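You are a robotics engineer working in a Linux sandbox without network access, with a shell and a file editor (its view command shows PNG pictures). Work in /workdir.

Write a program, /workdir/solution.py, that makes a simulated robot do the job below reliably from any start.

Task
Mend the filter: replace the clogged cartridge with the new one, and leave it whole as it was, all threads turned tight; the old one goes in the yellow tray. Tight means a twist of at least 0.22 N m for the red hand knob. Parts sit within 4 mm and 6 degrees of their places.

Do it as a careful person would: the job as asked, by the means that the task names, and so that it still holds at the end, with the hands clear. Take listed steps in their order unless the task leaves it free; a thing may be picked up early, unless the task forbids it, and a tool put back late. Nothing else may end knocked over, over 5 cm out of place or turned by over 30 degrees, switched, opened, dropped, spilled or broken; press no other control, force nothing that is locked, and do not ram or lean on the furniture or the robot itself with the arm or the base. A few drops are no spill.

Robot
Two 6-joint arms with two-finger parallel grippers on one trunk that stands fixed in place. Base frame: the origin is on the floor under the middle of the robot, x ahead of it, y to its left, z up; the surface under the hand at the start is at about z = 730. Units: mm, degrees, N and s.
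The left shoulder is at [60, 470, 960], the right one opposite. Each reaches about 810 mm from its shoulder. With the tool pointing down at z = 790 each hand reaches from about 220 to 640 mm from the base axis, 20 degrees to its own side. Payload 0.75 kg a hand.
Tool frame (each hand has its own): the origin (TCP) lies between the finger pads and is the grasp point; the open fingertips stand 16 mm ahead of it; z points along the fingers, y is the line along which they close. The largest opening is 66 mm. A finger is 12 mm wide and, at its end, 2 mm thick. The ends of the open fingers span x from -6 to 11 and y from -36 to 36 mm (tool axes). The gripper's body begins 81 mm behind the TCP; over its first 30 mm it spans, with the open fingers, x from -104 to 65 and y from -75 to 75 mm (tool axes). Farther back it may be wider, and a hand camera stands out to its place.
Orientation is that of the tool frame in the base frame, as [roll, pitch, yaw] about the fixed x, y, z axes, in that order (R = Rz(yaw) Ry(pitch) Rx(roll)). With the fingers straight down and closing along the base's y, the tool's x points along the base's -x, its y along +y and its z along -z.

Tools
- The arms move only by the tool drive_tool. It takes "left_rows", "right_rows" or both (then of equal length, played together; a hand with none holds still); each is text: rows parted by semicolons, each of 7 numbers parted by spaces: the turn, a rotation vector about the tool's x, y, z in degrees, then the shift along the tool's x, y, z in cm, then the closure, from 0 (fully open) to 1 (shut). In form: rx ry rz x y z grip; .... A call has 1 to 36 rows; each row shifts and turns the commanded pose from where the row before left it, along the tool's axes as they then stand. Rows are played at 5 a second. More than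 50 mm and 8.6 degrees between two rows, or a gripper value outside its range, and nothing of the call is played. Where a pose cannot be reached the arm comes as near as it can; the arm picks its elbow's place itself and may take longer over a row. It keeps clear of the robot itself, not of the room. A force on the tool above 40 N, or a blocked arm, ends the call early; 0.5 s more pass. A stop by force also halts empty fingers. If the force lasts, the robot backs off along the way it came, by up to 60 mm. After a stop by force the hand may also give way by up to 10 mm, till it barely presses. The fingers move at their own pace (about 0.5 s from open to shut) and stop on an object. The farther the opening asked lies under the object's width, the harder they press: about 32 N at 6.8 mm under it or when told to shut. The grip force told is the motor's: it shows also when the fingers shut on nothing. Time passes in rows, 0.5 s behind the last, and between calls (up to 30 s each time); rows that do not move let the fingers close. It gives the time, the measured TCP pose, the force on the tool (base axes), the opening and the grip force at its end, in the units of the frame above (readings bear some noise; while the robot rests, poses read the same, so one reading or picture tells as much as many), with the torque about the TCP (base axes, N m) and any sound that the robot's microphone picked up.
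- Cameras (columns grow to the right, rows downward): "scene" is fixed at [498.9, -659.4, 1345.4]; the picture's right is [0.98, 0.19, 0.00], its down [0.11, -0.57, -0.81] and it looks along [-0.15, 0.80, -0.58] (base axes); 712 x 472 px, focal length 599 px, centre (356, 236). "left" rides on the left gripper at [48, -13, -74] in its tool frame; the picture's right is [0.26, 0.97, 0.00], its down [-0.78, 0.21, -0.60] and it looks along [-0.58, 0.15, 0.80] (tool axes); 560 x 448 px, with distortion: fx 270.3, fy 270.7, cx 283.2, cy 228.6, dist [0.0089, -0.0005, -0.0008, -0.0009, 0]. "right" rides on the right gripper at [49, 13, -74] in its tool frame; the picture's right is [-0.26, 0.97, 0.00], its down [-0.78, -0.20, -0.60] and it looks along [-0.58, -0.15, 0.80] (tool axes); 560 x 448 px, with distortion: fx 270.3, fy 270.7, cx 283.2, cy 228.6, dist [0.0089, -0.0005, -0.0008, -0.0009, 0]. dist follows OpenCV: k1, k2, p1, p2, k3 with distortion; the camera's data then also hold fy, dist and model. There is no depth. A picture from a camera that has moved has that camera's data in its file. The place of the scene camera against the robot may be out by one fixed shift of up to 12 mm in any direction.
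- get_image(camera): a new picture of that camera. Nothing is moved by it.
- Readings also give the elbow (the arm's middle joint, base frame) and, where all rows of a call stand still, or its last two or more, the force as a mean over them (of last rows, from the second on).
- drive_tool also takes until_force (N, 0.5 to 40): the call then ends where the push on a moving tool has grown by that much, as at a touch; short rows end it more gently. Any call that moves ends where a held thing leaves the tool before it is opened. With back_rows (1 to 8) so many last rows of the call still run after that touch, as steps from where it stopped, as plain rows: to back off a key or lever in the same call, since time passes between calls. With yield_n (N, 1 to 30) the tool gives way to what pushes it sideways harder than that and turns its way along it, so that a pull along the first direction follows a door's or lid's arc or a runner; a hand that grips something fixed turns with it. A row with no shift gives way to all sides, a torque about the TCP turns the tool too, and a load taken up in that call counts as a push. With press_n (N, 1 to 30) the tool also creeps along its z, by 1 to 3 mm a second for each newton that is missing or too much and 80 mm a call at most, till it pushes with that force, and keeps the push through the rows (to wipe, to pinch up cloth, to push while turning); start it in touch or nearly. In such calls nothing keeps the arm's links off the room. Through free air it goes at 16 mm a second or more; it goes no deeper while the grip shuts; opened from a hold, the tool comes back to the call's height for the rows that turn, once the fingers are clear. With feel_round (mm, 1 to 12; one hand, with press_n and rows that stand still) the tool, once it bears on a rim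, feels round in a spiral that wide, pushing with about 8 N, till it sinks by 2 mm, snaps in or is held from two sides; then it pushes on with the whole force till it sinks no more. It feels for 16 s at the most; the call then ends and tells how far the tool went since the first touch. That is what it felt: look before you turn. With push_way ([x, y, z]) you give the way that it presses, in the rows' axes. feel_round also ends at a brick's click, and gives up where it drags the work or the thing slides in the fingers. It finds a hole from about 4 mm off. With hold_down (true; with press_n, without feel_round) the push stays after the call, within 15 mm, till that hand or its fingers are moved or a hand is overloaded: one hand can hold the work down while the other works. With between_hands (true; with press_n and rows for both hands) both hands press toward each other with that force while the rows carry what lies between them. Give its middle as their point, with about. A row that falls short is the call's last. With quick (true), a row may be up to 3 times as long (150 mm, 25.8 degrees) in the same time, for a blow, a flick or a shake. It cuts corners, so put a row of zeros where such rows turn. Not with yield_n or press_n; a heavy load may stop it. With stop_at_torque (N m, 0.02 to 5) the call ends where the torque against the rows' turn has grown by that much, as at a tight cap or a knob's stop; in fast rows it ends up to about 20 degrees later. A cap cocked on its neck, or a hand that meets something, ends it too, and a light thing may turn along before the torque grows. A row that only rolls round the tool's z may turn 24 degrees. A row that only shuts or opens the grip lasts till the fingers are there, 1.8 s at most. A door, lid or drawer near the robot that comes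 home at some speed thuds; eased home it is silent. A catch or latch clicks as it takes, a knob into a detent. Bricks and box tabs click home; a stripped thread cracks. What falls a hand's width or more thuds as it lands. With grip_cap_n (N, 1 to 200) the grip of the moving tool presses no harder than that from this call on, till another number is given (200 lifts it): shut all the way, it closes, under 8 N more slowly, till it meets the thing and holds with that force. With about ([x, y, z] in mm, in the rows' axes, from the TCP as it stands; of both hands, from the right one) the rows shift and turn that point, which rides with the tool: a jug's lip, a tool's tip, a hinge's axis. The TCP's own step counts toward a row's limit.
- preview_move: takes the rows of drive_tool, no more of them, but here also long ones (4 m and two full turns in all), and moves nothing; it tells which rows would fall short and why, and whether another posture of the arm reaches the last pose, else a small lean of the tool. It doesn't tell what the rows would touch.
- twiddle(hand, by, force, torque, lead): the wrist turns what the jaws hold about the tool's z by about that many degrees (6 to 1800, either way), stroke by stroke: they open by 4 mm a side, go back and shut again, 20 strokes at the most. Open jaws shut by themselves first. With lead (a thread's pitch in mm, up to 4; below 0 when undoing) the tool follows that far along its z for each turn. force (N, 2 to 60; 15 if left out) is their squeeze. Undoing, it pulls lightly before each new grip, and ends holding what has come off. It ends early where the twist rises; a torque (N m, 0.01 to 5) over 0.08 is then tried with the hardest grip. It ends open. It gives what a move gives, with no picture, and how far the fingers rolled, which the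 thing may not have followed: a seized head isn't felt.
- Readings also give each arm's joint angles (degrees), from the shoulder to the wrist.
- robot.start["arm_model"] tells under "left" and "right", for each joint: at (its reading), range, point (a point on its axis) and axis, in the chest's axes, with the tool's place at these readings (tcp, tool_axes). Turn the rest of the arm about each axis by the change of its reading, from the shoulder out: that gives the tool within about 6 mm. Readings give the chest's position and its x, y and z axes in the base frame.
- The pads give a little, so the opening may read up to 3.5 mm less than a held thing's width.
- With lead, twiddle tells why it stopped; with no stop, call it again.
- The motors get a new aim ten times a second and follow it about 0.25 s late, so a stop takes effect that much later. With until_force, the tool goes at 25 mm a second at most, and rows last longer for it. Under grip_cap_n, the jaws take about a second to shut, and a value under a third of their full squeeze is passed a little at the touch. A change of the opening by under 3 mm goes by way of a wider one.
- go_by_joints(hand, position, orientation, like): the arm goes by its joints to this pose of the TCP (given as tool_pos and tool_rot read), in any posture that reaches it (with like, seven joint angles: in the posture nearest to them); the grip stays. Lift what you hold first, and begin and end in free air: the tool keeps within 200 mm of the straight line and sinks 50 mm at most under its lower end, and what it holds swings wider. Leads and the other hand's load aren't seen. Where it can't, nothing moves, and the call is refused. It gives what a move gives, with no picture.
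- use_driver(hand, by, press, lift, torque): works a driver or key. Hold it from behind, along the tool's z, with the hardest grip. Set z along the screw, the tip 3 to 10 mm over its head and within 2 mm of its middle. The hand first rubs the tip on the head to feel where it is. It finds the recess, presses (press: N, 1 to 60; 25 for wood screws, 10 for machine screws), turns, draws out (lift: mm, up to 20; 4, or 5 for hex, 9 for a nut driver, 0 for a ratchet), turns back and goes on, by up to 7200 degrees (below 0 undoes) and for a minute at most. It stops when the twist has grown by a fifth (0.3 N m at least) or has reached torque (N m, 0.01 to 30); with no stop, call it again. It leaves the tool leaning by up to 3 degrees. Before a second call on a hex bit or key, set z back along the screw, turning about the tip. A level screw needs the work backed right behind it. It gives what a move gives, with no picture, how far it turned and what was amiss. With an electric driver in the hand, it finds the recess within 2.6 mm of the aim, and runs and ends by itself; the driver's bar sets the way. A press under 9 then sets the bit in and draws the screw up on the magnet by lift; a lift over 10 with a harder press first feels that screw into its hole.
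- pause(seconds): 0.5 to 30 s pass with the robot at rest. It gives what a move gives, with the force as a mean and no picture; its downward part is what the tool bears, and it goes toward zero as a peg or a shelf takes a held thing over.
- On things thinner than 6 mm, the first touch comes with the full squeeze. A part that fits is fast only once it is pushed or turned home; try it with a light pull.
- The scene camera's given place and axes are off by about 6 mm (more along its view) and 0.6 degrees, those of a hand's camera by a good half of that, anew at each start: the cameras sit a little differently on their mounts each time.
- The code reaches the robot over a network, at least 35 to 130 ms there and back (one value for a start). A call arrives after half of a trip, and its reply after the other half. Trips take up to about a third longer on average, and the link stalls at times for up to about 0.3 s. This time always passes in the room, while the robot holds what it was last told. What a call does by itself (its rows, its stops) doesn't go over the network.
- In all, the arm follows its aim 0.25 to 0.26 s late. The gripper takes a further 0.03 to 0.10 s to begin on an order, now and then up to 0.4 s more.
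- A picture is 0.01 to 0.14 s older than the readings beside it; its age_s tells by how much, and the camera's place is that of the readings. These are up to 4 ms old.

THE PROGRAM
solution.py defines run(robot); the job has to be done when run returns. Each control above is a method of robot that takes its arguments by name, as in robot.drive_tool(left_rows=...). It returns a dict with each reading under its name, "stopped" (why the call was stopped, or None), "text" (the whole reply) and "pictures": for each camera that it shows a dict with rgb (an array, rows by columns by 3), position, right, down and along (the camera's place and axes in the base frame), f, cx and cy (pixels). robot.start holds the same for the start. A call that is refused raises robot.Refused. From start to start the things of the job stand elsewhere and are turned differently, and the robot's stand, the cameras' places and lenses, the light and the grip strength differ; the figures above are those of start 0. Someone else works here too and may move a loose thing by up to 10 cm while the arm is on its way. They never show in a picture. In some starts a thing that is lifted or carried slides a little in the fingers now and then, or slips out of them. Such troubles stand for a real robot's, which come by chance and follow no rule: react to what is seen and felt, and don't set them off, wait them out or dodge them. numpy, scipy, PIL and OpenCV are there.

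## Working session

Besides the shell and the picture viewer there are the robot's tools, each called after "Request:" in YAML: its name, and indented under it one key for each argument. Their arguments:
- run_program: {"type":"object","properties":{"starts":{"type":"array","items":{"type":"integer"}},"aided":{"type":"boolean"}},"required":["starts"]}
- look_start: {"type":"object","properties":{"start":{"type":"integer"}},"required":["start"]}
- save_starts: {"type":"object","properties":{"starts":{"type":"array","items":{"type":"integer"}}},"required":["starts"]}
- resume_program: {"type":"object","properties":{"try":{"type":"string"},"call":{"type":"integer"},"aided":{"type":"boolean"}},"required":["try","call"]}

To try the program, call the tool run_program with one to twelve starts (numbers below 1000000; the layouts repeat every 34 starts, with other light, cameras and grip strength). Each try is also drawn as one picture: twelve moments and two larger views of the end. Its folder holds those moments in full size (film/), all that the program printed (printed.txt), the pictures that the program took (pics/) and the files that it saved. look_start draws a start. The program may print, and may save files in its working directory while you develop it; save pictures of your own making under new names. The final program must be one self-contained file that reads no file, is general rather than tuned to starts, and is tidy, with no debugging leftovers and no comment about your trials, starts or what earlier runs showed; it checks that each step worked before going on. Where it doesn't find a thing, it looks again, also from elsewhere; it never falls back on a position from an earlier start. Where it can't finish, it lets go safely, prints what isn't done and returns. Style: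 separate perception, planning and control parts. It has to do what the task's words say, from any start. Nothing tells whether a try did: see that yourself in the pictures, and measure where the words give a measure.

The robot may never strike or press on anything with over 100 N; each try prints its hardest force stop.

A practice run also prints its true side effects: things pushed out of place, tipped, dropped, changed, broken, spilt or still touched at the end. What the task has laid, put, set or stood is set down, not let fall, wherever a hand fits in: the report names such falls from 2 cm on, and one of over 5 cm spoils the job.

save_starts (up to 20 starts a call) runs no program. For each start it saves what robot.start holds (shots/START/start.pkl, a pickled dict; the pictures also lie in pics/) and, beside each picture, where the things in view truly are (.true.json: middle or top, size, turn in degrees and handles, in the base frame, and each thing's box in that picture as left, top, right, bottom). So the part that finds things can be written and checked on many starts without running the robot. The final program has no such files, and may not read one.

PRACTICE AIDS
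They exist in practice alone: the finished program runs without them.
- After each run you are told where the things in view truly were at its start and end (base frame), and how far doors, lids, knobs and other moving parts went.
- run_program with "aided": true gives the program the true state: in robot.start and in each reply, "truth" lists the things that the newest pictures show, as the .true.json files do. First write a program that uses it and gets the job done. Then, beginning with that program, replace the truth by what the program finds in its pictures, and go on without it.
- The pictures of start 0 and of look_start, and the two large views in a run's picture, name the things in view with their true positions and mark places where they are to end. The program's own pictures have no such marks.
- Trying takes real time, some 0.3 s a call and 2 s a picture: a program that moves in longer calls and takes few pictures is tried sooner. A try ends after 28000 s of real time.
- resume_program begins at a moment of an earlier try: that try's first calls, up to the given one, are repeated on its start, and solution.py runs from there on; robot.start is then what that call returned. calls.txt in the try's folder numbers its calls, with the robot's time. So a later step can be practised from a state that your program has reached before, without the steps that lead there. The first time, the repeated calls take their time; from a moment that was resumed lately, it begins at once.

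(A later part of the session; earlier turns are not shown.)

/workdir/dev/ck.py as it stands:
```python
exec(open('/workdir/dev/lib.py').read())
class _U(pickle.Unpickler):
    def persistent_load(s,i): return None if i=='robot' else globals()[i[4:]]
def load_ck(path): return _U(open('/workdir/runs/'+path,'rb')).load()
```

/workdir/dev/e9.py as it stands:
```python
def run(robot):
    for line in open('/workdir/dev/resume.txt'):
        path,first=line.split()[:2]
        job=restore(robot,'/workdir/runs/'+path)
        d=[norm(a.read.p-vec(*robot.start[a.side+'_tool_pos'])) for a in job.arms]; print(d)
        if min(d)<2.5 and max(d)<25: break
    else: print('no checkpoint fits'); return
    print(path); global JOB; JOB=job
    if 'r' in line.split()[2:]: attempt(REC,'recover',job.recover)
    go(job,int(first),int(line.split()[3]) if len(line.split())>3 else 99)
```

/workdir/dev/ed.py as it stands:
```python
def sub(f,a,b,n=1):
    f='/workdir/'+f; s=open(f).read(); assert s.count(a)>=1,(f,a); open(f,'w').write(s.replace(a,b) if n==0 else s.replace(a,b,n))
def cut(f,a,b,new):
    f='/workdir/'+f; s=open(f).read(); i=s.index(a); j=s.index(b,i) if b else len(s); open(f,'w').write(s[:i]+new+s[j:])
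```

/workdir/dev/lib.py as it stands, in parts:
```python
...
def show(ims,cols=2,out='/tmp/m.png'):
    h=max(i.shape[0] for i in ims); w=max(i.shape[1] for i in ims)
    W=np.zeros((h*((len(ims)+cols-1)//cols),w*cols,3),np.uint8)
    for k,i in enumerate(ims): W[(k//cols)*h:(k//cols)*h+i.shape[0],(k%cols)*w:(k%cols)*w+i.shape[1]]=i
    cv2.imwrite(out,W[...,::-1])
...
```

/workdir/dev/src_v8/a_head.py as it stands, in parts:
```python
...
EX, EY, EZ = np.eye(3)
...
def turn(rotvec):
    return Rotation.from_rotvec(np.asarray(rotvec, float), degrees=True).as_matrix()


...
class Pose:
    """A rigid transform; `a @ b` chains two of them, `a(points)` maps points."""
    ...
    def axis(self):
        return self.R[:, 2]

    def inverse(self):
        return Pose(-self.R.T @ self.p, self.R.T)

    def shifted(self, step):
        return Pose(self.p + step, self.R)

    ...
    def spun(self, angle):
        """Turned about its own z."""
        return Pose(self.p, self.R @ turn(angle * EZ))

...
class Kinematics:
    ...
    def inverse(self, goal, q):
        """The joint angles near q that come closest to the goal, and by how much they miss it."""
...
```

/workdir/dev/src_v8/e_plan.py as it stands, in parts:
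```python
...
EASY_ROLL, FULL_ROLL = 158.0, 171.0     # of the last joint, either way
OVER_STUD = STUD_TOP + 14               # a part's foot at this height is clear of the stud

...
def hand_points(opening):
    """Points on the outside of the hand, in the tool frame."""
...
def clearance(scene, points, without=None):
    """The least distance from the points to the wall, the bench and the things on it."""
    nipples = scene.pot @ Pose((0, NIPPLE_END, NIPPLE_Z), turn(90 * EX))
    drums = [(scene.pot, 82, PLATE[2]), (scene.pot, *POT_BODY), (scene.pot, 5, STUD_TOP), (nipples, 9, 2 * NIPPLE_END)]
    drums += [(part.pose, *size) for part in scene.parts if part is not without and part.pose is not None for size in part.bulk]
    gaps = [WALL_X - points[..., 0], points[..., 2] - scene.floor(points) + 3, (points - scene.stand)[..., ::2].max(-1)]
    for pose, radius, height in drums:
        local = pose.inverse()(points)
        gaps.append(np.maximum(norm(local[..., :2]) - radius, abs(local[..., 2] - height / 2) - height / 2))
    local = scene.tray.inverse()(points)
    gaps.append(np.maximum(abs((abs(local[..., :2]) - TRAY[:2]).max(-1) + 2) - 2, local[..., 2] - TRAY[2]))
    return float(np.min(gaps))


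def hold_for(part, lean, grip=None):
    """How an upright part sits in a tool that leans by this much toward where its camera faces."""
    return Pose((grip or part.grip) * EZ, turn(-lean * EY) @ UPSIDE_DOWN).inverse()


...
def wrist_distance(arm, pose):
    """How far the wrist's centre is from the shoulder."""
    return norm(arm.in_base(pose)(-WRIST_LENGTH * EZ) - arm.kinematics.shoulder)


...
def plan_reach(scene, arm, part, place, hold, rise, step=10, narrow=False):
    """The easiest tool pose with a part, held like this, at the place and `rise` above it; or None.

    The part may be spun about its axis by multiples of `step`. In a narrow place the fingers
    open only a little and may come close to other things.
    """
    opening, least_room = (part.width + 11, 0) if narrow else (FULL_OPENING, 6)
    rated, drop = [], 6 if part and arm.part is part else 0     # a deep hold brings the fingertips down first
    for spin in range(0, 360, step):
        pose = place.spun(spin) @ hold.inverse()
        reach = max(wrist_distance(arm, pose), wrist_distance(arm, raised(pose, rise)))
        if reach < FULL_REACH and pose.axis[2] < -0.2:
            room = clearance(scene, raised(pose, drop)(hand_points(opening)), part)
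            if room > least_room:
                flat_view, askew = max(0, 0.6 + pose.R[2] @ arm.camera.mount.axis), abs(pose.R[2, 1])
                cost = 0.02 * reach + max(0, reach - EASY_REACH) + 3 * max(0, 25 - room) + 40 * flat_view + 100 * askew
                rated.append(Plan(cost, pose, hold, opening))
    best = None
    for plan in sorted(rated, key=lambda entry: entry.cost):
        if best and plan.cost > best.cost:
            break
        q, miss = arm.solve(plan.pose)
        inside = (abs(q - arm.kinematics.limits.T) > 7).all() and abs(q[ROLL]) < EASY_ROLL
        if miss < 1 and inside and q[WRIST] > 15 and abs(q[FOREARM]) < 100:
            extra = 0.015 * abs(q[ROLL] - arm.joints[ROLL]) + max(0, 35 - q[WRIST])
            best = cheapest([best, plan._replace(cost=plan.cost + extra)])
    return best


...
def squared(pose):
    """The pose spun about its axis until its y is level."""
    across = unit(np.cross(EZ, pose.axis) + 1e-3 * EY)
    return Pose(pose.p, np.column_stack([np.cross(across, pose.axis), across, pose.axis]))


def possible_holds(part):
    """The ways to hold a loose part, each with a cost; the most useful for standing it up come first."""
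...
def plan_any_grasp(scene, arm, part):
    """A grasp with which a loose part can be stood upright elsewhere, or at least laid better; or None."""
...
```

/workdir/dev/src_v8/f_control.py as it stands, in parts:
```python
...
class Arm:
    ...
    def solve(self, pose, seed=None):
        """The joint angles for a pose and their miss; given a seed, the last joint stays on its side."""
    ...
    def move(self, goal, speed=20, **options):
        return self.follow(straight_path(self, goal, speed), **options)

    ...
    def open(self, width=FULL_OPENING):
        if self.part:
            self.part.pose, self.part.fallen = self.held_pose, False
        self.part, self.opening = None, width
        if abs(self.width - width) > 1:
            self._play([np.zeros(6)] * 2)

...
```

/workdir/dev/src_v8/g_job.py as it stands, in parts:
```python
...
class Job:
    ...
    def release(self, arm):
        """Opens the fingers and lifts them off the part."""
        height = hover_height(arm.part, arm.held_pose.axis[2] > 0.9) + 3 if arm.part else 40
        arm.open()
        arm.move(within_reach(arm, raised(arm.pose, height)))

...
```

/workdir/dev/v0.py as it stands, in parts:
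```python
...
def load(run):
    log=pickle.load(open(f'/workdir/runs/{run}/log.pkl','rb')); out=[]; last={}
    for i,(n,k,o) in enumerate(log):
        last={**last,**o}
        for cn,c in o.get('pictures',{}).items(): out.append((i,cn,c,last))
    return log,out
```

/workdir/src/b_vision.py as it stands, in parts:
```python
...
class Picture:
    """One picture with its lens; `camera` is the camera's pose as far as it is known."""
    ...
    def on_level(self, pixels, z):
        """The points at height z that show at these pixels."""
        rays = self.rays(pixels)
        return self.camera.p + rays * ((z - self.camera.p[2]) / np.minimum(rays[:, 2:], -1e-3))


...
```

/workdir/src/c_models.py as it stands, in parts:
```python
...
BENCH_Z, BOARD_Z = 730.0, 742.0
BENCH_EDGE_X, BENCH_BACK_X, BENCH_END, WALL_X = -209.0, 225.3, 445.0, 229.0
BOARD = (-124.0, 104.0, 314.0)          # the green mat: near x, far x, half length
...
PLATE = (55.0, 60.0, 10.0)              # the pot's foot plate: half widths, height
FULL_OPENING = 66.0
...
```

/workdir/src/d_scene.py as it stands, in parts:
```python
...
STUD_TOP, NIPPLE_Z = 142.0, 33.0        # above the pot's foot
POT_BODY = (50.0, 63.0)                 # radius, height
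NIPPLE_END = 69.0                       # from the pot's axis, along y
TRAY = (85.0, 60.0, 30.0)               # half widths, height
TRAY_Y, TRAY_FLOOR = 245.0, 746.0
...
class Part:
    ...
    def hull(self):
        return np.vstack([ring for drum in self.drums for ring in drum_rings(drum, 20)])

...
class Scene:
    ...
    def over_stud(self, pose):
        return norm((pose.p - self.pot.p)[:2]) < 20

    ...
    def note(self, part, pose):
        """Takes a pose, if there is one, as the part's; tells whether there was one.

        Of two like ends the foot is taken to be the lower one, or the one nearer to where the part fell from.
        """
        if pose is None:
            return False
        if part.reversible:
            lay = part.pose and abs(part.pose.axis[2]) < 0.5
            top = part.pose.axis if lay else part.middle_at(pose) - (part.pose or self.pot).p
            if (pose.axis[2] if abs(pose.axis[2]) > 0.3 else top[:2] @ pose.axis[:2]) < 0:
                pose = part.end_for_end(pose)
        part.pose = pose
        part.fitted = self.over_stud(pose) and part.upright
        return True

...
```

```bash
cd /workdir; grep -v "^[0-9]* [lr] t" runs/024_start43/trace.txt | cut -c1-250 | sed 's/dq\[[^]]*\] err\[[^]]*\]//; s/pot\[.*y-90 t0)//' | grep -v "look [lr] [01] b[0-9/]* pl[0-9/]* *$" | cut -c1-150; grep -B3 -A3 "stopped in" runs/024_start43/trace.txt | cut -c1-330
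```

```text
59 == recover
59 == come_clear
63   look r 1 b82/83.0 pl20/20.0   
63   find_pot False [ -0.1  -0.2 742. ] y0.5 T(0 0 813 y-90 t0)
63   follow knob False False T(10 158 754 y148 t180)
63   find knob False [ -29.9 -245.5  793.6] tilt1 y-100 T(10 158 754 y148 t180)
63 == search knob 
63   sightings knob T(10 158 754 y148 t180)
65   look r 1 b144/150.0 pl47/47.0   
65   sightings knob T(10 158 754 y148 t180)
67   look r 1 b135/139.0 pl64/65.0   
67   sightings knob T(10 158 754 y148 t180)
69   look r 1 b172/206.0 pl15/15.0   
69   sightings knob T(10 158 754 y148 t180)
71   look r 1 b143/149.0 pl0/0   
71   sightings knob T(10 158 754 y148 t180)
73   look r 1 b167/209.0 pl66/68.0   
73   sightings knob [ -5. 134. 774.]t161 [ -6. 134. 772.]t164 [ 15. 171. 755.]t174 T(10 158 754 y148 t180)
76   look l 1 b151/203.0 pl48/48.0   
76   sightings knob [  2. 160. 764.]t173 [  5. 160. 762.]t153 [ 10. 158. 755.]t174 T(10 158 754 y148 t180)
76   confirm knob True [  5.8 158.7 759.9] tilt170 T(10 158 754 y148 t180)
76 checkpoint recover
76 == take_off knob
76 == fetch knob right
76 == pass_on knob right
76 == pick left knob 
78   look l 1 b54/89.0 pl0/0   
78   follow knob True [  9.4 158.3 753. ] tilt178 T(10 158 754 y148 t180)
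80   look l 0 b3/7.0 pl0/0   
80   follow knob True [  9.5 158.7 754.2] tilt178 T(10 158 754 y148 t180)
84 == lift_off left
85 == put left [-80. 120. 766.]
85 == hover left [-80. 120. 766.]
87   look l 1 b51/61.0 pl10/19.0   hold[2.8 0.  1.1] lean-158.8,0.2 mid[-77.2 120.  789.7] T(-76 120 790 y155 t178)
87 == set_down left [-80. 120. 766.]
91   look l 1 b75/99.0 pl11/26.0   
91   follow knob True [-78.2 119.  753.6] tilt180 T(-78 119 754 y155 t180)
91 == pass_on knob right
91 == pick left knob 
94   look l 1 b81/81.0 pl16/21.0   
94   follow knob True [-77.9 118.8 752.4] tilt180 T(-78 119 754 y155 t180)
96   look l 1 b36/36.0 pl13/14.0   
96   follow knob True [-77.8 119.1 753.7] tilt180 T(-78 119 754 y155 t180)
97 == lift_off left
98 == put left [-74.  150.4 758.5]
98 == hover left [-74.  150.4 758.5]
100   look l 1 b28/28.0 pl45/45.0   hold[4.1 0.2 3.6] lean-138.3,-0.2 mid[-80.8 141.6 795.4] T(-81 141 794 y149 t90)
100 == set_down left [-74.  150.4 758.5]
105   look l 1 b114/153.0 pl39/46.0   
105   follow knob True [-82.3 139.7 761.5] tilt88 T(-83 138 760 y150 t90)
105 == pass_on knob right
105 == pick left knob 
107   look l 1 b73/78.0 pl21/21.0   
107   follow knob True [-83.1 138.5 757.8] tilt85 T(-83 138 760 y150 t90)
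109   look l 1 b34/34.0 pl0/0   
109   follow knob True [-84.  138.3 762.7] tilt84 T(-83 138 760 y150 t90)
111 == lift_off left
112 == put left [-160.   10.  730.]
112 == hover left [-160.   10.  730.]
114   look l 1 b69/75.0 pl19/21.0   hold[-1.2  0.1  1.5] lean-50.5,-0.5 mid[-158.2   10.7  775.7] T(-157 6 776 y170 t7)
114 == set_down left [-160.   10.  730.]
118   look l 1 b116/137.0 pl15/17.0   
118   follow knob True [-160.9    7.8  742.3] tilt0 T(-161 3 742 y170 t0)
118 == pick right knob 
121   look r 1 b98/118.0 pl33/35.0   
121   follow knob True [-159.9    2.2  739.2] tilt2 T(-161 3 742 y170 t0)
124   look r 1 b50/62.0 pl33/33.0   
124   follow knob True [-160.     2.3  740.1] tilt0 T(-161 3 742 y170 t0)
126 == lift_off right
127 == stand_aside right  
127 == put right [ -40. -250.  742.]
127 == hover right [ -40. -250.  742.]
129   look r 1 b28/32.0 pl0/0   hold[ 0.2 -0.1 -0. ] lean-1.2,0.1 mid[ -44.5 -248.7  791.3] T(-44 -246 794 y134 t1)
129 == set_down right [ -40. -250.  742.]
134   look r 1 b45/45.0 pl0/0   
134   follow knob True [ -39.1 -248.9  753.1] tilt0 T(-38 -248 754 y134 t0)
134 checkpoint take off the knob
114   look l 1 b69/75.0 pl19/21.0 dq[-1.1 -0.5  0.3  3.9 -3.5  0.8] err[-0.  -0.  -0.3 -9.4  5.5  0.3] pot[-0.8 -0.2] y-0.4 T(0 0 813 y-90 t0) hold[-1.2  0.1  1.5] lean-50.5,-0.5 mid[-158.2   10.7  775.7] T(-157 6 776 y170 t7)
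114 == set_down left [-160.   10.  730.]
115 l t238.5 r9 p[-159.5    8.9  751.1] q[  53.4   43.7  107.3  101.2   39.9 -143.3] F[-2.1  4.1  6.3] Tz0.04 w37.0 held[-159.7    6.7  730.6][-0.2  0.8]  
116 l t239.4 r2 p[-165.5   10.1  750.8] q[  53.7   43.6  107.8  100.8   40.4 -143.3] F[-3.5  2.   1. ] Tz-0.05 w50.0 tilt[ -8.7 -43.8]  stops so far: 1, the hardest at 56 N | stopped in row 1 (left hand): the force on the tool passed its limit at 56 N (the readings are from after the stop); the commanded pose is now the measured
117 l t241.4 r7 p[-165.     8.8  788.9] q[  53.7   37.6  109.2   95.2   39.7 -136.3] F[ 0.1 -0.5 -0.6] Tz-0.03 w65.9 tilt[ -8.6 -44.1]  stops so far: 1, the hardest at 56 N
118   look l 1 b116/137.0 pl15/17.0 dq[-1.2 -0.5  0.3  3.9 -3.4  0.7] err[-0.2  0.2 -0.4 -9.3  4.5  0.1] pot[-1.1 -0.2] y-0.8 T(0 0 813 y-90 t0) 
118   follow knob True [-160.9    7.8  742.3] tilt0 T(-161 3 742 y170 t0)
```

Request:
resume_program:
  try: "021_start44"
  call: 137
  aided: true

```text
start 44: the program ran to its end; ended at 314 s after 19 calls; force stops 0; side effects: filter old was dropped, not set down; picture: runs/025_start44/film.png
truly, at the start (base frame, mm): new cartridge middle [602.0, -150.0, 756.0], turned 96.0 degrees; filter hood middle [420.0, 100.0, 834.0], turned -90.0 degrees; red hand knob middle [420.0, 100.0, 885.0], turned -90.0 degrees; clogged cartridge middle [420.0, 100.0, 804.0], turned -90.0 degrees; yellow tray top [420.0, 345.0, 746.0], turned -90.0 degrees; yellow tray middle [420.0, 345.0, 757.0], turned -90.0 degrees; dust filter pot middle [420.0, 100.0, 813.0], turned -90.0 degrees; filter kit board middle [410.0, 100.0, 736.0], turned -90.0 degrees
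truly, at the end (base frame, mm): new cartridge middle [332.0, -22.0, 784.0], turned 118.0 degrees; filter hood middle [342.0, 220.0, 780.0], turned -58.0 degrees; red hand knob middle [455.0, 222.0, 757.0], turned -8.0 degrees; clogged cartridge middle [621.0, 184.0, 757.0], turned 2.0 degrees; yellow tray top [420.0, 345.0, 746.0], turned -90.0 degrees; dust filter pot middle [420.0, 100.0, 813.0], turned -90.0 degrees; filter kit board middle [410.0, 100.0, 736.0], turned -90.0 degrees; yellow tray middle [420.0, 345.0, 757.0], turned -90.0 degrees; blue mailer left lid wing middle [290.0, -725.0, 731.0], turned to 0.0 degrees (shut 90.0, open 0.0); blue mailer left back ear middle [202.0, -715.0, 731.0], turned to 0.0 degrees (shut 90.0, open 0.0)
truly, parts that move: blue mailer left lid wing turns from 90 (shut) to 0 (open) degrees: 0 at the start, 0 to 0 on the way, 0 at the end; blue mailer left back ear turns from 90 (shut) to 0 (open) degrees: 0 at the start, 0 to 0 on the way, 0 at the end
[np.float64(336.8146374491466), np.float64(300.24008726350985)]
[np.float64(0.41231056256174264), np.float64(1.8165902124585451)]
021_start44/ck_137.pkl
140 put the old cartridge in the tray: the old cartridge is out of reach
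143 put the old cartridge in the tray: the old cartridge is out of reach
146 put the old cartridge in the tray: the old cartridge is out of reach
149 put the old cartridge in the tray: the old cartridge is out of reach
152 put the old cartridge in the tray: the old cartridge is out of reach
Not done: put the old cartridge in the tray
```

```bash
cd /workdir; cat > /tmp/w2.py <<'E'
exec(open('/workdir/dev/ck.py').read())
j=load_ck('025_start44/ck_140.pkl'); sc=j.scene; o=sc.old; a=j.arms[0]
print(o.middle,o.pose.axis)
print([plan_any_grasp(sc,a,o) for a in j.arms])
place=squared(o.pose); res=[]
for cost,hold in possible_holds(o):
    for spin in range(0,360,10):
        pose=place.spun(spin)@hold.inverse()
        if pose.axis[2]<-0.2:
            room=clearance(sc,pose(hand_points(o.width+11)),o)
            if room>-6: res.append((room,cost,spin,pose.axis,pose.R[2,1],wrist_distance(a,pose),a.solve(pose)))
for r in sorted(res,key=lambda r:-r[0])[:10]: print(r)
E
python3 /tmp/w2.py
```

```text
[205.02  88.56 753.84] [ 0.08 -1.   -0.05]
[None, None]
(-0.4735840500119366, 255.68833002012693, 230, array([ 0.63, -0.57, -0.52]), np.float64(-0.7651142027675039), np.float64(454.30425905265577), (array([ 16.75,  49.91,  94.  , 131.69,  27.61, -31.35]), 0.0003229286974881248))
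(-0.4964360605714546, 185.68833002012693, 50, array([ 0.62,  0.58, -0.53]), np.float64(0.765114202767504), np.float64(572.797194146034), (array([ 40.84,  69.17,  49.17, -62.08,  68.64,  -2.75]), 0.00016225946564659248))
(-0.6416192248854031, 195.68833002012693, 50, array([ 0.69,  0.43, -0.59]), np.float64(0.7651142027675039), np.float64(539.9119805145214), (array([ 39.26,  60.63,  65.11, -66.07,  54.28,   4.19]), 0.0005242504133005372))
(-0.7008085841712273, 215.68833002012693, 50, array([ 0.76,  0.09, -0.64]), np.float64(0.765114202767504), np.float64(484.4479283110132), (array([ 33.86,  50.48,  84.97, -85.06,  28.2 ,  21.54]), 0.00016081236381027905))
(-0.706205221574578, 235.68833002012693, 230, array([ 0.74, -0.26, -0.62]), np.float64(-0.7651142027675039), np.float64(452.9104412782745), (array([  25.76,   47.06,   94.41, -158.12,   12.46,  -92.41]), 0.0010857955971731034))
(-0.7062193906550647, 225.68833002012693, 230, array([ 0.76, -0.08, -0.64]), np.float64(-0.7651142027675039), np.float64(464.9673050289743), (array([  30.07,   47.96,   90.91, -109.  ,   17.32, -137.56]), 0.00011213461398682951))
(-0.7104404319356945, 205.68833002012693, 50, array([ 0.74,  0.26, -0.62]), np.float64(0.7651142027675039), np.float64(509.951421833585), (array([ 36.94,  54.64,  76.51, -73.05,  40.82,  11.24]), 0.0011260922931644781))
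(-1.0992947900022045, 215.68833002012693, 230, array([ 0.76,  0.09, -0.64]), np.float64(-0.7651142027675039), np.float64(484.4479283110132), (array([  33.85,   50.46,   84.99,  -85.14,   28.11, -158.4 ]), 5.910319128417999e-05))
(-1.144454670383837, 245.68833002012693, 230, array([ 0.7 , -0.42, -0.58]), np.float64(-0.7651142027675039), np.float64(449.25137071444135), (array([ 21.21,  47.74,  95.44, 155.14,  17.77, -50.2 ]), 8.766153929031302e-05))
(-1.215687415292905, 225.68833002012693, 50, array([ 0.76, -0.08, -0.64]), np.float64(0.765114202767504), np.float64(464.96730502897424), (array([  30.09,   47.96,   90.91, -108.8 ,   17.39,   42.26]), 0.00023187858998016133))
```

```bash
cd /workdir; python3 - <<'E'
exec(open('/workdir/dev/ed.py').read())
sub('src/d_scene.py','''        part.pose = pose
        part.fitted = self.over_stud(pose) and part.upright
''','''        hull = pose(part.hull())
        part.pose = pose.shifted((min(0, WALL_X - hull[:, 0].max()), 0, max(0, BENCH_Z - hull[:, 2].min())))
        part.fitted = self.over_stud(pose) and part.upright
''')
cut('src/e_plan.py','    nipples = scene.pot @','    for pose, radius, height in drums:','''    x, y, z = np.moveaxis(points, -1, 0)
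    gaps = [WALL_X - x, z - BENCH_Z + 3, np.max([BOARD[0] - x, x - BOARD[1], abs(y) - BOARD[2], z - BOARD_Z + 3], 0),
            np.maximum(x - scene.stand[0], z - scene.stand[2])]
    nipples = scene.pot @ Pose((0, NIPPLE_END, NIPPLE_Z), turn(90 * EX))
    drums = [(scene.pot, 82, PLATE[2]), (scene.pot, *POT_BODY), (scene.pot, 5, STUD_TOP), (nipples, 9, 2 * NIPPLE_END)]
    drums += [(part.pose, *size) for part in scene.parts if part is not without and part.pose for size in part.bulk]
''')
sub('src/e_plan.py','''    local = scene.tray.inverse()(points)
    gaps.append(np.maximum(abs((abs(local[..., :2]) - TRAY[:2]).max(-1) + 2) - 2, local[..., 2] - TRAY[2]))
''','''    outside = (abs(scene.tray.inverse()(points)[..., :2]) - TRAY[:2]).max(-1)
    gaps += [np.maximum(abs(outside + 2) - 2, z - BOARD_Z - TRAY[2]), np.maximum(outside, z - TRAY_FLOOR + 3)]
''')
sub('src/e_plan.py','''def hold_for(part, lean, grip=None):''','''def opening_to_let_go(scene, arm):
    """Wide, unless the fingers would then meet something beside the held part."""
    narrow = arm.part.width + NARROW
    rooms = [clearance(scene, arm.pose(hand_points(opening)), arm.part) for opening in (narrow, FULL_OPENING)]
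    return narrow if rooms[1] < min(rooms[0] - 2, 5) else FULL_OPENING


def hold_for(part, lean, grip=None):''')
sub('src/e_plan.py','(part.width + 11, 0) if narrow','(part.width + NARROW, 0) if narrow')
sub('src/e_plan.py','''OVER_STUD = STUD_TOP''','''NARROW = 11.0                           # how much wider than a part the fingers open in a narrow place
OVER_STUD = STUD_TOP''')
sub('src/g_job.py','''        arm.open()
        arm.move(within_reach''','''        arm.open(opening_to_let_go(self.scene, arm) if arm.part else FULL_OPENING)
        arm.move(within_reach''')
E
dev/mk.sh e9.py; python3 dev/mock.py 0 1 8 10 27 32 | cut -c1-250
```

```text
0 [ 470. -100.] right r^kno0 c70 r:kno->(-70,-260)c40 r^hoo12 c58 r:hoo->(-50,-150)c8 r^old12 c46 r:old->(-90,110)c11 l^old12 c12 l:old->(0,245)c10 r^new12 c10 r^hoo12 c8 r^kno0 c58 4.1s rows 840
1 [ 470. -100.] right r^new-110 c246 lean-110 yz0.00 q[-13.  51. -39.] r:new->(37,-181)t90c33 r^new-50 c45 lean-50 yz0.00 q[-63.  45.  53.] r:new->(-90,-120)c28q[ 94.  42. 144.] r^kno0 c70 r:kno->(-70,-210)c40 r^hoo12 c56 r:hoo->(30,-150)c9 r^old12 c
8 [470.  50.] left r^new110 c229 lean110 yz0.00 q[-13.  48. 145.] r:new->(-3,-181)t90c23 r^new-50 c39 lean-50 yz0.00 q[-47.  62.  61.] r:new->(-90,-50)c31q[ -80.   35. -113.] l^kno0 c96 l:kno->(30,130)c47 l^hoo12 c91 l:hoo->(-80,120)c8 l^old12 c79 l:
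10 [420. 100.] left r^new110 c227 lean110 yz0.00 q[-14.  45. 143.] r:new->(17,-181)t90c27 r^new-50 c40 lean-50 yz0.00 q[-43.  69.  62.] r:new->(-90,-120)c30q[ 82.  39. 122.] l^kno0 c47 l:kno->(30,130)c42 l^hoo12 c55 l:hoo->(-80,120)c7 l^old12 c46 l:o
27 [420.  50.] left r^new-50 c38 lean-50 yz0.00 q[ 52.  55. -50.] r:new->(-90,-120)c29q[ 98.  35. 134.] l^kno0 c71 l:kno->(30,130)c43 l^hoo12 c57 l:hoo->(-80,120)c8 l^old12 c46 l:old->(0,245)c8 l^new12 c31 l^hoo12 c8 l^kno0 c62 3.5s rows 798
32 [420. 150.] left l^kno0 c47 l:kno->(30,130)c42 l^hoo12 c55 l:hoo->(-80,120)c7 l^old12 c46 l:old->(0,245)c7 r^new12 c11 r:new->(-90,-150)c11 l^new12 c11 l^hoo12 c7 l^kno0 c60 2.2s rows 769
```

Request:
resume_program:
  try: "021_start44"
  call: 137
  aided: true

```text
start 44: the program ran to its end; ended at 379 s after 46 calls; force stops 0; side effects: spindle leaflet was pushed out of place; picture: runs/026_start44/film.png
truly, at the start (base frame, mm): new cartridge middle [602.0, -150.0, 756.0], turned 96.0 degrees; filter hood middle [420.0, 100.0, 834.0], turned -90.0 degrees; red hand knob middle [420.0, 100.0, 885.0], turned -90.0 degrees; clogged cartridge middle [420.0, 100.0, 804.0], turned -90.0 degrees; yellow tray top [420.0, 345.0, 746.0], turned -90.0 degrees; yellow tray middle [420.0, 345.0, 757.0], turned -90.0 degrees; dust filter pot middle [420.0, 100.0, 813.0], turned -90.0 degrees; filter kit board middle [410.0, 100.0, 736.0], turned -90.0 degrees
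truly, at the end (base frame, mm): new cartridge middle [332.0, -22.0, 784.0], turned 118.0 degrees; filter hood middle [342.0, 220.0, 780.0], turned -58.0 degrees; red hand knob middle [455.0, 222.0, 757.0], turned -8.0 degrees; clogged cartridge middle [421.0, 345.0, 788.0], turned -44.0 degrees; yellow tray top [420.0, 345.0, 746.0], turned -90.0 degrees; yellow tray middle [420.0, 345.0, 757.0], turned -90.0 degrees; dust filter pot middle [420.0, 100.0, 813.0], turned -90.0 degrees; filter kit board middle [410.0, 100.0, 736.0], turned -90.0 degrees; blue mailer left lid wing middle [290.0, -725.0, 731.0], turned to 0.0 degrees (shut 90.0, open 0.0); blue mailer left back ear middle [202.0, -715.0, 731.0], turned to 0.0 degrees (shut 90.0, open 0.0)
truly, parts that move: blue mailer left lid wing turns from 90 (shut) to 0 (open) degrees: 0 at the start, 0 to 0 on the way, 0 at the end; blue mailer left back ear turns from 90 (shut) to 0 (open) degrees: 0 at the start, 0 to 0 on the way, 0 at the end; blue mailer left inner wall turns from 90 (shut) to 0 (open) degrees: 0 at the start, 0 to 0 on the way, 0 at the end
[np.float64(336.8146374491466), np.float64(300.24008726350985)]
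[np.float64(0.41231056256174264), np.float64(1.8165902124585451)]
021_start44/ck_137.pkl
DONE
```

```bash
cd /workdir; cut -c1-210 runs/026_start44/trace.txt | sed 's/dq\[[^]]*\] err\[[^]]*\]//; s/pot\[.*y-90 t0)//'; python3 - <<'E'
import json,glob
seen={}
for f in glob.glob('/workdir/shots/*/pics/000_*.true.json'):
    T=json.load(open(f))['things']; b=[t for t in T if t['name']=='filter kit board' and 'centre' in t]
    if not b: continue
    P=[b[0]['centre'][0]+10,b[0]['centre'][1],0]
    for t in T:
        if 'centre' in t: seen.setdefault(t['name'],set()).add((tuple(round((c-p)/10)*10 for c,p in zip(t['centre'],P)),tuple(round(s) for s in t.get('size',[])),round(t.get('yaw',0)/10)*10,t.get('tilt')))
for k,v in seen.items():
    if len(v)<8: print(k,list(v)[:2])
E
```

```text
137 == recover
137 == come_clear
138 l t283.2 r1 p[ 46.8  58.1 931.6] q[ 42.5  23.   85.  -14.2  57.1  49.4] F[ 0.2 -0.3  0.5] Tz0.01 w65.7 tilt[18.8  0.2]  
139 l t285.3 r7 p[ 45.7  57.6 966.2] q[ 42.7  21.5  80.3 -13.4  63.7  47.7] F[-2.   1.7 -2.1] Tz-0.01 w65.7 tilt[18.4  0.7]  
140   look l 1 b108/125.0 pl1/1.0   
140   find_pot False [  0.5  -0.7 742. ] y0.2 T(0 0 813 y-90 t0)
140   follow old cartridge True [198.6  88.5 759.2] tilt93 T(201 84 757 y2 t90)
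140 checkpoint recover
140 == discard_old
140 == fetch old cartridge left
140 == pass_on old cartridge left
140 == pick left old cartridge 
141 l t288.8 r2 p[ 45.9  57.8 966.6] q[ 42.7  21.6  80.2 -13.4  63.7  47.6] F[-0.9  1.5 -1.9] Tz-0.02 w65.7 tilt[18.5  1. ]  
142 l t292.9 r17 p[157.  111.6 810.2] q[ 40.4  50.   71.2 -51.9  58.5  -9.2] F[ 0.4 -0.4  0. ] Tz-0.04 w65.7 tilt[32.4 24.7]  
143   look l 0 b17/30.0 pl0/0   
143   follow old cartridge True [199.1  83.3 758.7] tilt92 T(201 84 757 y2 t90)
144 l t294.5 r4 p[165.8 109.7 799. ] q[ 39.8  52.1  69.4 -52.4  56.8  -9.2] F[ 3.  -2.  -1.4] Tz-0.05 w65.7 tilt[33.  23.8]  
145 l t297.0 r9 p[193.2 106.8 765. ] q[ 38.   60.6  58.7 -51.   56.7 -12.7] F[-9.   5.4  1.8] Tz-0.01 w65.4 tilt[32.7 23.5]  
146   look l 0 b6/18.0 pl0/0   
146   follow old cartridge True [197.8  84.1 759.6] tilt94 T(201 84 757 y2 t90)
147 l t298.7 r4 p[192.4 109.8 765. ] q[ 38.3  61.8  56.9 -51.4  59.5 -12.6] F[-2.5  1.1  0.4] Tz-0.01 w65.7 tilt[32.1 25.6]  
148 l t300.2 r3 p[192.6 110.  765.1] q[ 38.2  61.8  56.8 -51.3  59.6 -12.9] F[-1.8  2.4 -0.4] Tz0.03 w51.5 tilt[32.1 25.6]  
148 == lift_off left
149 l t302.4 r8 p[190.  112.4 785.8] q[ 38.2  58.9  58.4 -50.5  60.8 -14.6] F[ 2.7 -1.1 -2.8] Tz0.05 w51.5 held[191.3 128.7 783.4][  5.6 -56.9]  
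150 l t303.9 r4 p[190.4 110.9 798.1] q[ 38.3  57.8  58.  -49.9  61.9 -15.6] F[-0.7  0.5 -1.4] Tz-0.00 w51.5 held[191.7 127.3 795.7][  5.8 -56.8]  
150 == put left [100.  337.5 756.5]
150 == hover left [100.  337.5 756.5]
152 l t314.2 r42 p[100.8 351.8 808.4] q[-7.1 33.7 93.4 26.1 55.5 68.9] F[ 0.3 -0.3 -2.3] Tz0.01 w51.5 held[100.9 335.8 803.9][-0.2 57.3]  
153   look l 1 b41/41.0 pl0/0   hold[-2.1 -0.2  5.6] lean-69.2,0.9 mid[100.3 378.3 801.5] T(101 379 800 
153 == set_down left [100.  337.5 756.5]
154 l t317.1 r10 p[102.2 351.5 764.8] q[-7.3 39.  93.5 28.5 50.6 64.2] F[-5.6  1.1 10.2] Tz0.01 w51.5 held[102.6 336.2 758.9][ 0.2 57.3]  
155 l t318.4 r2 p[100.7 352.2 759.8] q[-7.5 39.7 93.6 28.7 50.4 63.6] F[-3.1 -0.6  2.5] Tz0.01 w65.9 tilt[  1.6 -20.6]  
156 l t320.6 r8 p[ 98.4 352.  821.4] q[-7.5 32.  93.4 26.5 57.6 67.7] F[-1.6  0.8 -1. ] Tz-0.04 w65.9 tilt[  1.6 -20.8]  
157   look l 1 b29/46.0 pl0/0   
157   follow old cartridge True [104.4 381.  758.4] tilt92 T(103 380 756 y0 t90)
157 == pass_on old cartridge left
157 == pick left old cartridge 
158 l t323.7 r8 p[106.2 408.6 814.9] q[-20.7  43.8  81.3  40.6  75.8  52.7] F[ 1.6  0.6 -0.3] Tz0.01 w65.9 tilt[ -0.5 -38.3]  
159   look l 1 b41/50.0 pl0/0   
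159   follow old cartridge True [103.1 379.4 757.7] tilt89 T(103 380 756 y0 t90)
160 l t326.6 r10 p[104.1 408.4 758.9] q[-20.3  48.6  83.1  40.3  67.8  48.7] F[ 3.3  0.5 -0.5] Tz0.02 w65.9 tilt[ -0.1 -36. ]  
161   look l 0 b13/16.0 pl0/0   
161   follow old cartridge True [102.9 378.7 757.6] tilt89 T(103 380 756 y0 t90)
162 l t328.3 r3 p[103.9 408.3 758.8] q[-20.2  48.6  83.1  40.3  67.8  49. ] F[1.6 0.6 0.7] Tz0.04 w51.5 tilt[ -0.2 -36. ]  
162 == lift_off left
163 l t330.6 r8 p[102.8 408.1 785.2] q[-20.2  45.2  83.7  39.5  70.2  51.3] F[-0.4 -0.7 -0.9] Tz0.01 w51.5 held[102.5 336.  783.3][ 0.2 57.3]  
163 == put left [-160.  -50.  730.]
163 == hover left [-160.  -50.  730.]
165 l t344.6 r42 p[-157.1  -46.3  847.5] q[  46.1   26.5  111.5   70.9   47.9 -123.8] F[-0.3 -0.2 -0.7] Tz-0.04 w51.5 held[-156.   -45.9  775.4][-1.2 -0.7]  
166   hold not seen
166   look l 1 b42/63.0 pl0/0   hold[-0.4  0.   0.5] lean-50.0,0.0 mid[-157.6  -46.8  817.9] T(-158 -47 
166 == set_down left [-160.  -50.  730.]
167 l t347.6 r10 p[-158.3  -49.1  802.4] q[  46.1   33.6  111.2   77.8   46.5 -132.7] F[-4.4  6.8 11.3] Tz-0.20 w51.5 held[-158.3  -49.8  730.3][-0.3  0.1]  
168 l t349.2 r2 p[-158.2  -49.2  802.6] q[  46.1   33.6  111.3   77.8   46.5 -133. ] F[ 2.3 -1.  -1.2] Tz0.01 w65.9 tilt[-20.4 -38.8]  
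169 l t351.5 r8 p[-159.8  -46.8  850. ] q[  46.1   26.1  112.2   72.3   48.1 -124.8] F[ 2.6 -2.2 -2. ] Tz-0.03 w65.9 tilt[-20.3 -38.9]  
170   look l 1 b49/84.0 pl0/0   
170   follow old cartridge True [-157.2  -50.2  772.6] tilt0 T(-158 -49 772 y-133 t0)
170 == pick left old cartridge 
171 l t357.3 r24 p[-156.5  -47.4  843.2] q[60.  34.  83.  10.7 69.7 47.6] F[-2.1  3.2 -0.4] Tz0.03 w65.9 tilt[-11.7   2.5]  
172   look l 1 b70/107.0 pl49/57.0   
172   follow old cartridge True [-157.7  -50.4  772.5] tilt0 T(-158 -49 772 y-133 t0)
173 l t359.1 r4 p[-158.8  -49.6  840. ] q[60.6 34.6 82.3 10.8 69.6 47.5] F[-2.   3.4 -2.2] Tz-0.01 w65.9 tilt[-11.7   2.4]  
174 l t361.5 r9 p[-156.8  -50.1  801.8] q[60.3 38.  84.2 11.5 63.7 46.1] F[ 0.8 -1.1 -1.2] Tz0.01 w65.9 tilt[-11.6   1.6]  
175   look l 0 b22/63.0 pl35/47.0   
175   follow old cartridge True [-157.9  -50.5  772.5] tilt0 T(-158 -49 772 y-133 t0)
176 l t363.2 r3 p[-157.   -50.   801.7] q[60.3 38.  84.1 11.4 63.8 46.7] F[ 1.6 -2.3 -0.3] Tz-0.01 w52.6 tilt[-11.5   1.7]  
176 == lift_off left
177 l t365.6 r8 p[-158.8  -45.7  825.7] q[60.4 35.5 83.6 10.8 67.8 48. ] F[-0.5  3.6 -3. ] Tz0.00 w52.6 held[-159.9  -44.4  754. ][ 0.2 -0.9]  
177 == hover left [  0. 245. 746.]
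178 l t371.5 r26 p[  3.4 243.9 866.8] q[ 12.   13.4 112.1  17.1  52.9  84.2] F[ 4.1 -1.2  0.3] Tz0.01 w52.6 held[  3.6 241.7 795.2][-0.3  1.1]  
179   look l 1 b43/43.0 pl0/0   hold[0.8 0.1 0.2] lean12.3,-0.6 mid[  2.5 242.5 836.6] T(3 244 837 y-43 
179   tray False [  0. 245. 742.] y0 T(0 245 757 y-90 t0)
179 == set_down left [  0. 245. 746.]
180 l t374.4 r10 p[  1.4 244.2 818.6] q[ 12.6  18.9 115.2  17.9  43.9  82.2] F[-0.8  3.  12.9] Tz-0.04 w52.6 held[  1.4 242.8 745. ][-0.2  0.4]  
181 l t376.9 r2 p[  1.4 244.1 818.8] q[ 12.6  18.9 115.2  18.   43.9  82.1] F[ 0.5 -0.7 -0.4] Tz0.04 w65.9 tilt[ -1.2 -12.7]  
182 l t379.2 r8 p[ -0.5 242.6 867.3] q[ 12.8  12.7 113.2  16.4  51.7  85.1] F[-1.2  1.3 -1.1] Tz-0.02 w65.9 tilt[ -1.2 -12.9]  
183   look l 1 b35/73.0 pl0/0   
183   follow old cartridge True [  1.1 242.  787.3] tilt0 T(1 245 788 y-44 t0)
183   tray False [  0. 245. 742.] y0 T(0 245 757 y-90 t0)
183 checkpoint put the old cartridge in the tray
filter hood [((0, 0, 830), (98, 98, 77), -90, 0)]
red hand knob [((0, 0, 880), (38, 36, 24), -90, 0)]
clogged cartridge [((0, 0, 800), (54, 54, 85), -90, 0)]
dust filter pot [((0, 0, 810), (138, 110, 142), -90, 0)]
filter kit board [((-10, 0, 740), (630, 230, 12), -90, 0)]
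yellow tray [((0, 240, 760), (120, 170, 30), -90, 0)]
```

View /workdir/runs/026_start44/film.png

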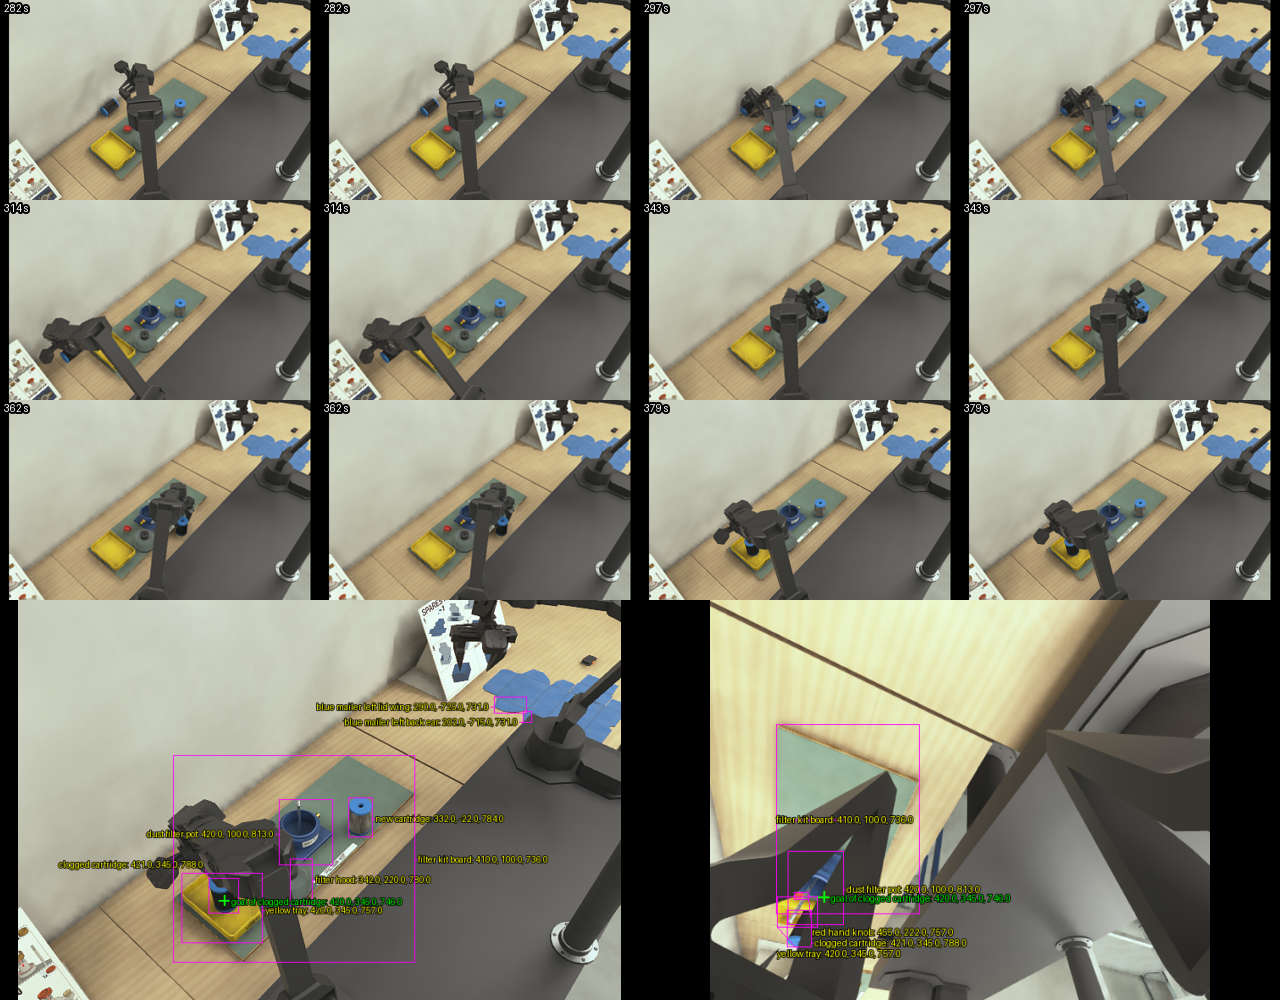

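```bash
cd /workdir; python3 - <<'E'
import json,glob,os,pickle
seen={}
def add(T,P):
    for t in T:
        if 'centre' in t and t['name'] not in('new cartridge',): seen.setdefault(t['name'],set()).add((tuple(round((c-p)/10)*10 for c,p in zip(t['centre'],P)),tuple(round(s) for s in t.get('size',[])),round(t.get('yaw',0)/10)*10,t.get('tilt')))
for d in glob.glob('/workdir/shots/*'):
    T=[t for f in glob.glob(d+'/pics/000_*.true.json') for t in json.load(open(f))['things']]; b=[t for t in T if t['name']=='filter kit board' and 'centre' in t]
    if b: add(T,[b[0]['centre'][0]+10,b[0]['centre'][1],0])
for f in glob.glob('/workdir/runs/02[1]*/log.pkl'):
    L=pickle.load(open(f,'rb'))[1]; l=L[-1]; add([t for t in l['truth'].values() if t['name'] not in ('filter hood','red hand knob','clogged cartridge')],l['P'])
for k,v in seen.items(): print(k,len(v),sorted(v)[:3])
E
python3 - <<'E'
__name__='x'
exec(open('/workdir/dev/vl.py').read())
st=pickle.load(open('/workdir/shots/0/start.pkl','rb')); st2=pickle.load(open('/workdir/shots/32/start.pkl','rb'))
show([np.array(s['pictures']['scene']['rgb'],np.uint8) for s in (st,st2)],2)
E
```

```text
filter hood 1 [((0, 0, 830), (98, 98, 77), -90, 0)]
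red hand knob 1 [((0, 0, 880), (38, 36, 24), -90, 0)]
clogged cartridge 1 [((0, 0, 800), (54, 54, 85), -90, 0)]
dust filter pot 2 [((0, 0, 810), (138, 110, 142), -90, 0), ((0, 10, 810), (138, 110, 142), -90, 0)]
filter kit board 1 [((-10, 0, 740), (630, 230, 12), -90, 0)]
yellow tray 1 [((0, 240, 760), (120, 170, 30), -90, 0)]
spindle leaflet 1 [((100, 730, 860), (420, 193, 265), -90, 0)]
blue mailer left inner wall 1 [((-300, -740, 730), (), 0, None)]
blue mailer left outer wall 1 [((-300, -800, 730), (), 0, None)]
blue mailer left lid wing 1 [((-130, -820, 730), (), 0, None)]
gold trimming burr 1 [((-80, 740, 770), (9, 9, 62), -90, 0)]
blue mailer left back ear 1 [((-220, -820, 730), (), 0, None)]
pad carton 1 [((-300, -630, 740), (80, 48, 17), -90, 0)]
blue mailer left wall top 1 [((-300, -770, 730), (), 0, None)]
```

View /tmp/m.png

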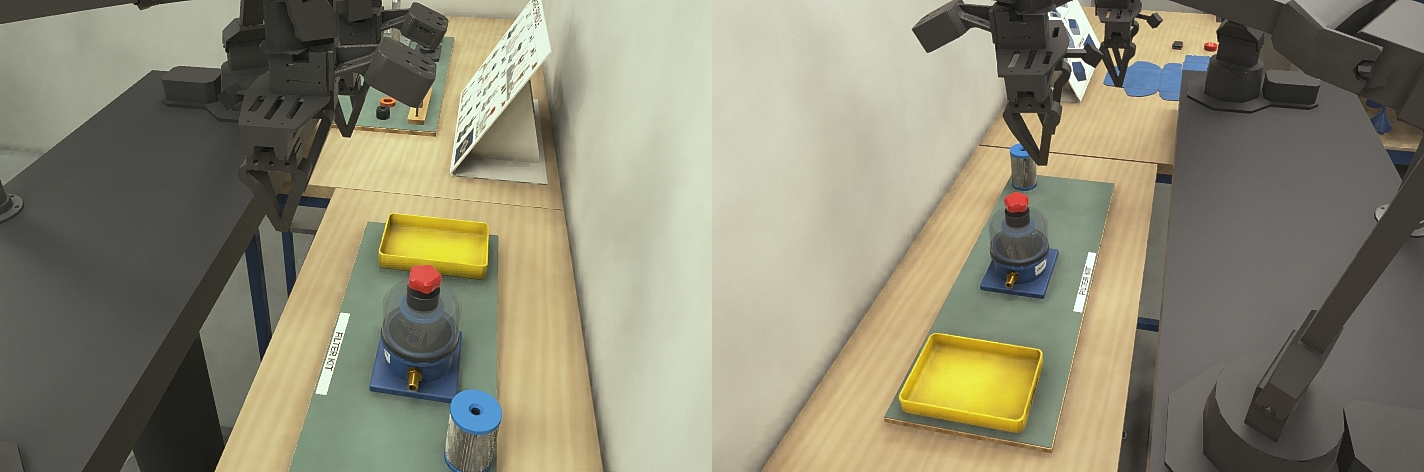

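```bash
cd /workdir; python3 - <<'E'
__name__='x'
exec(open('/workdir/dev/vl.py').read())
st=pickle.load(open('/workdir/shots/32/start.pkl','rb')); p=Picture(st['pictures']['scene'])
print(p.on_level([(366,101),(350,100),(270,146),(460,162)],730)-(420,150,0))
st=pickle.load(open('/workdir/shots/0/start.pkl','rb')); p=Picture(st['pictures']['scene'])
print(p.on_level([(451,175),(547,183),(437,135),(563,209),(310,185)],730)-(470,-100,0))
E
grep -n "BENCH_END" src/*.py
```

```text
[[  33.45 -704.3   730.  ]
 [  77.73 -702.12  730.  ]
 [ 212.92 -414.17  730.  ]
 [-233.89 -426.95  730.  ]]
[[  21.71  526.07  730.  ]
 [ 212.47  529.8   730.  ]
 [ -20.7   704.06  730.  ]
 [ 235.43  437.44  730.  ]
 [-251.87  433.74  730.  ]]
src/c_models.py:6:BENCH_EDGE_X, BENCH_BACK_X, BENCH_END, WALL_X = -209.0, 225.3, 445.0, 229.0
src/e_plan.py:220:    on_bench = (abs(spots[:, :2]) < (-BENCH_EDGE_X - radius - 10, BENCH_END - radius)).all(1)
```

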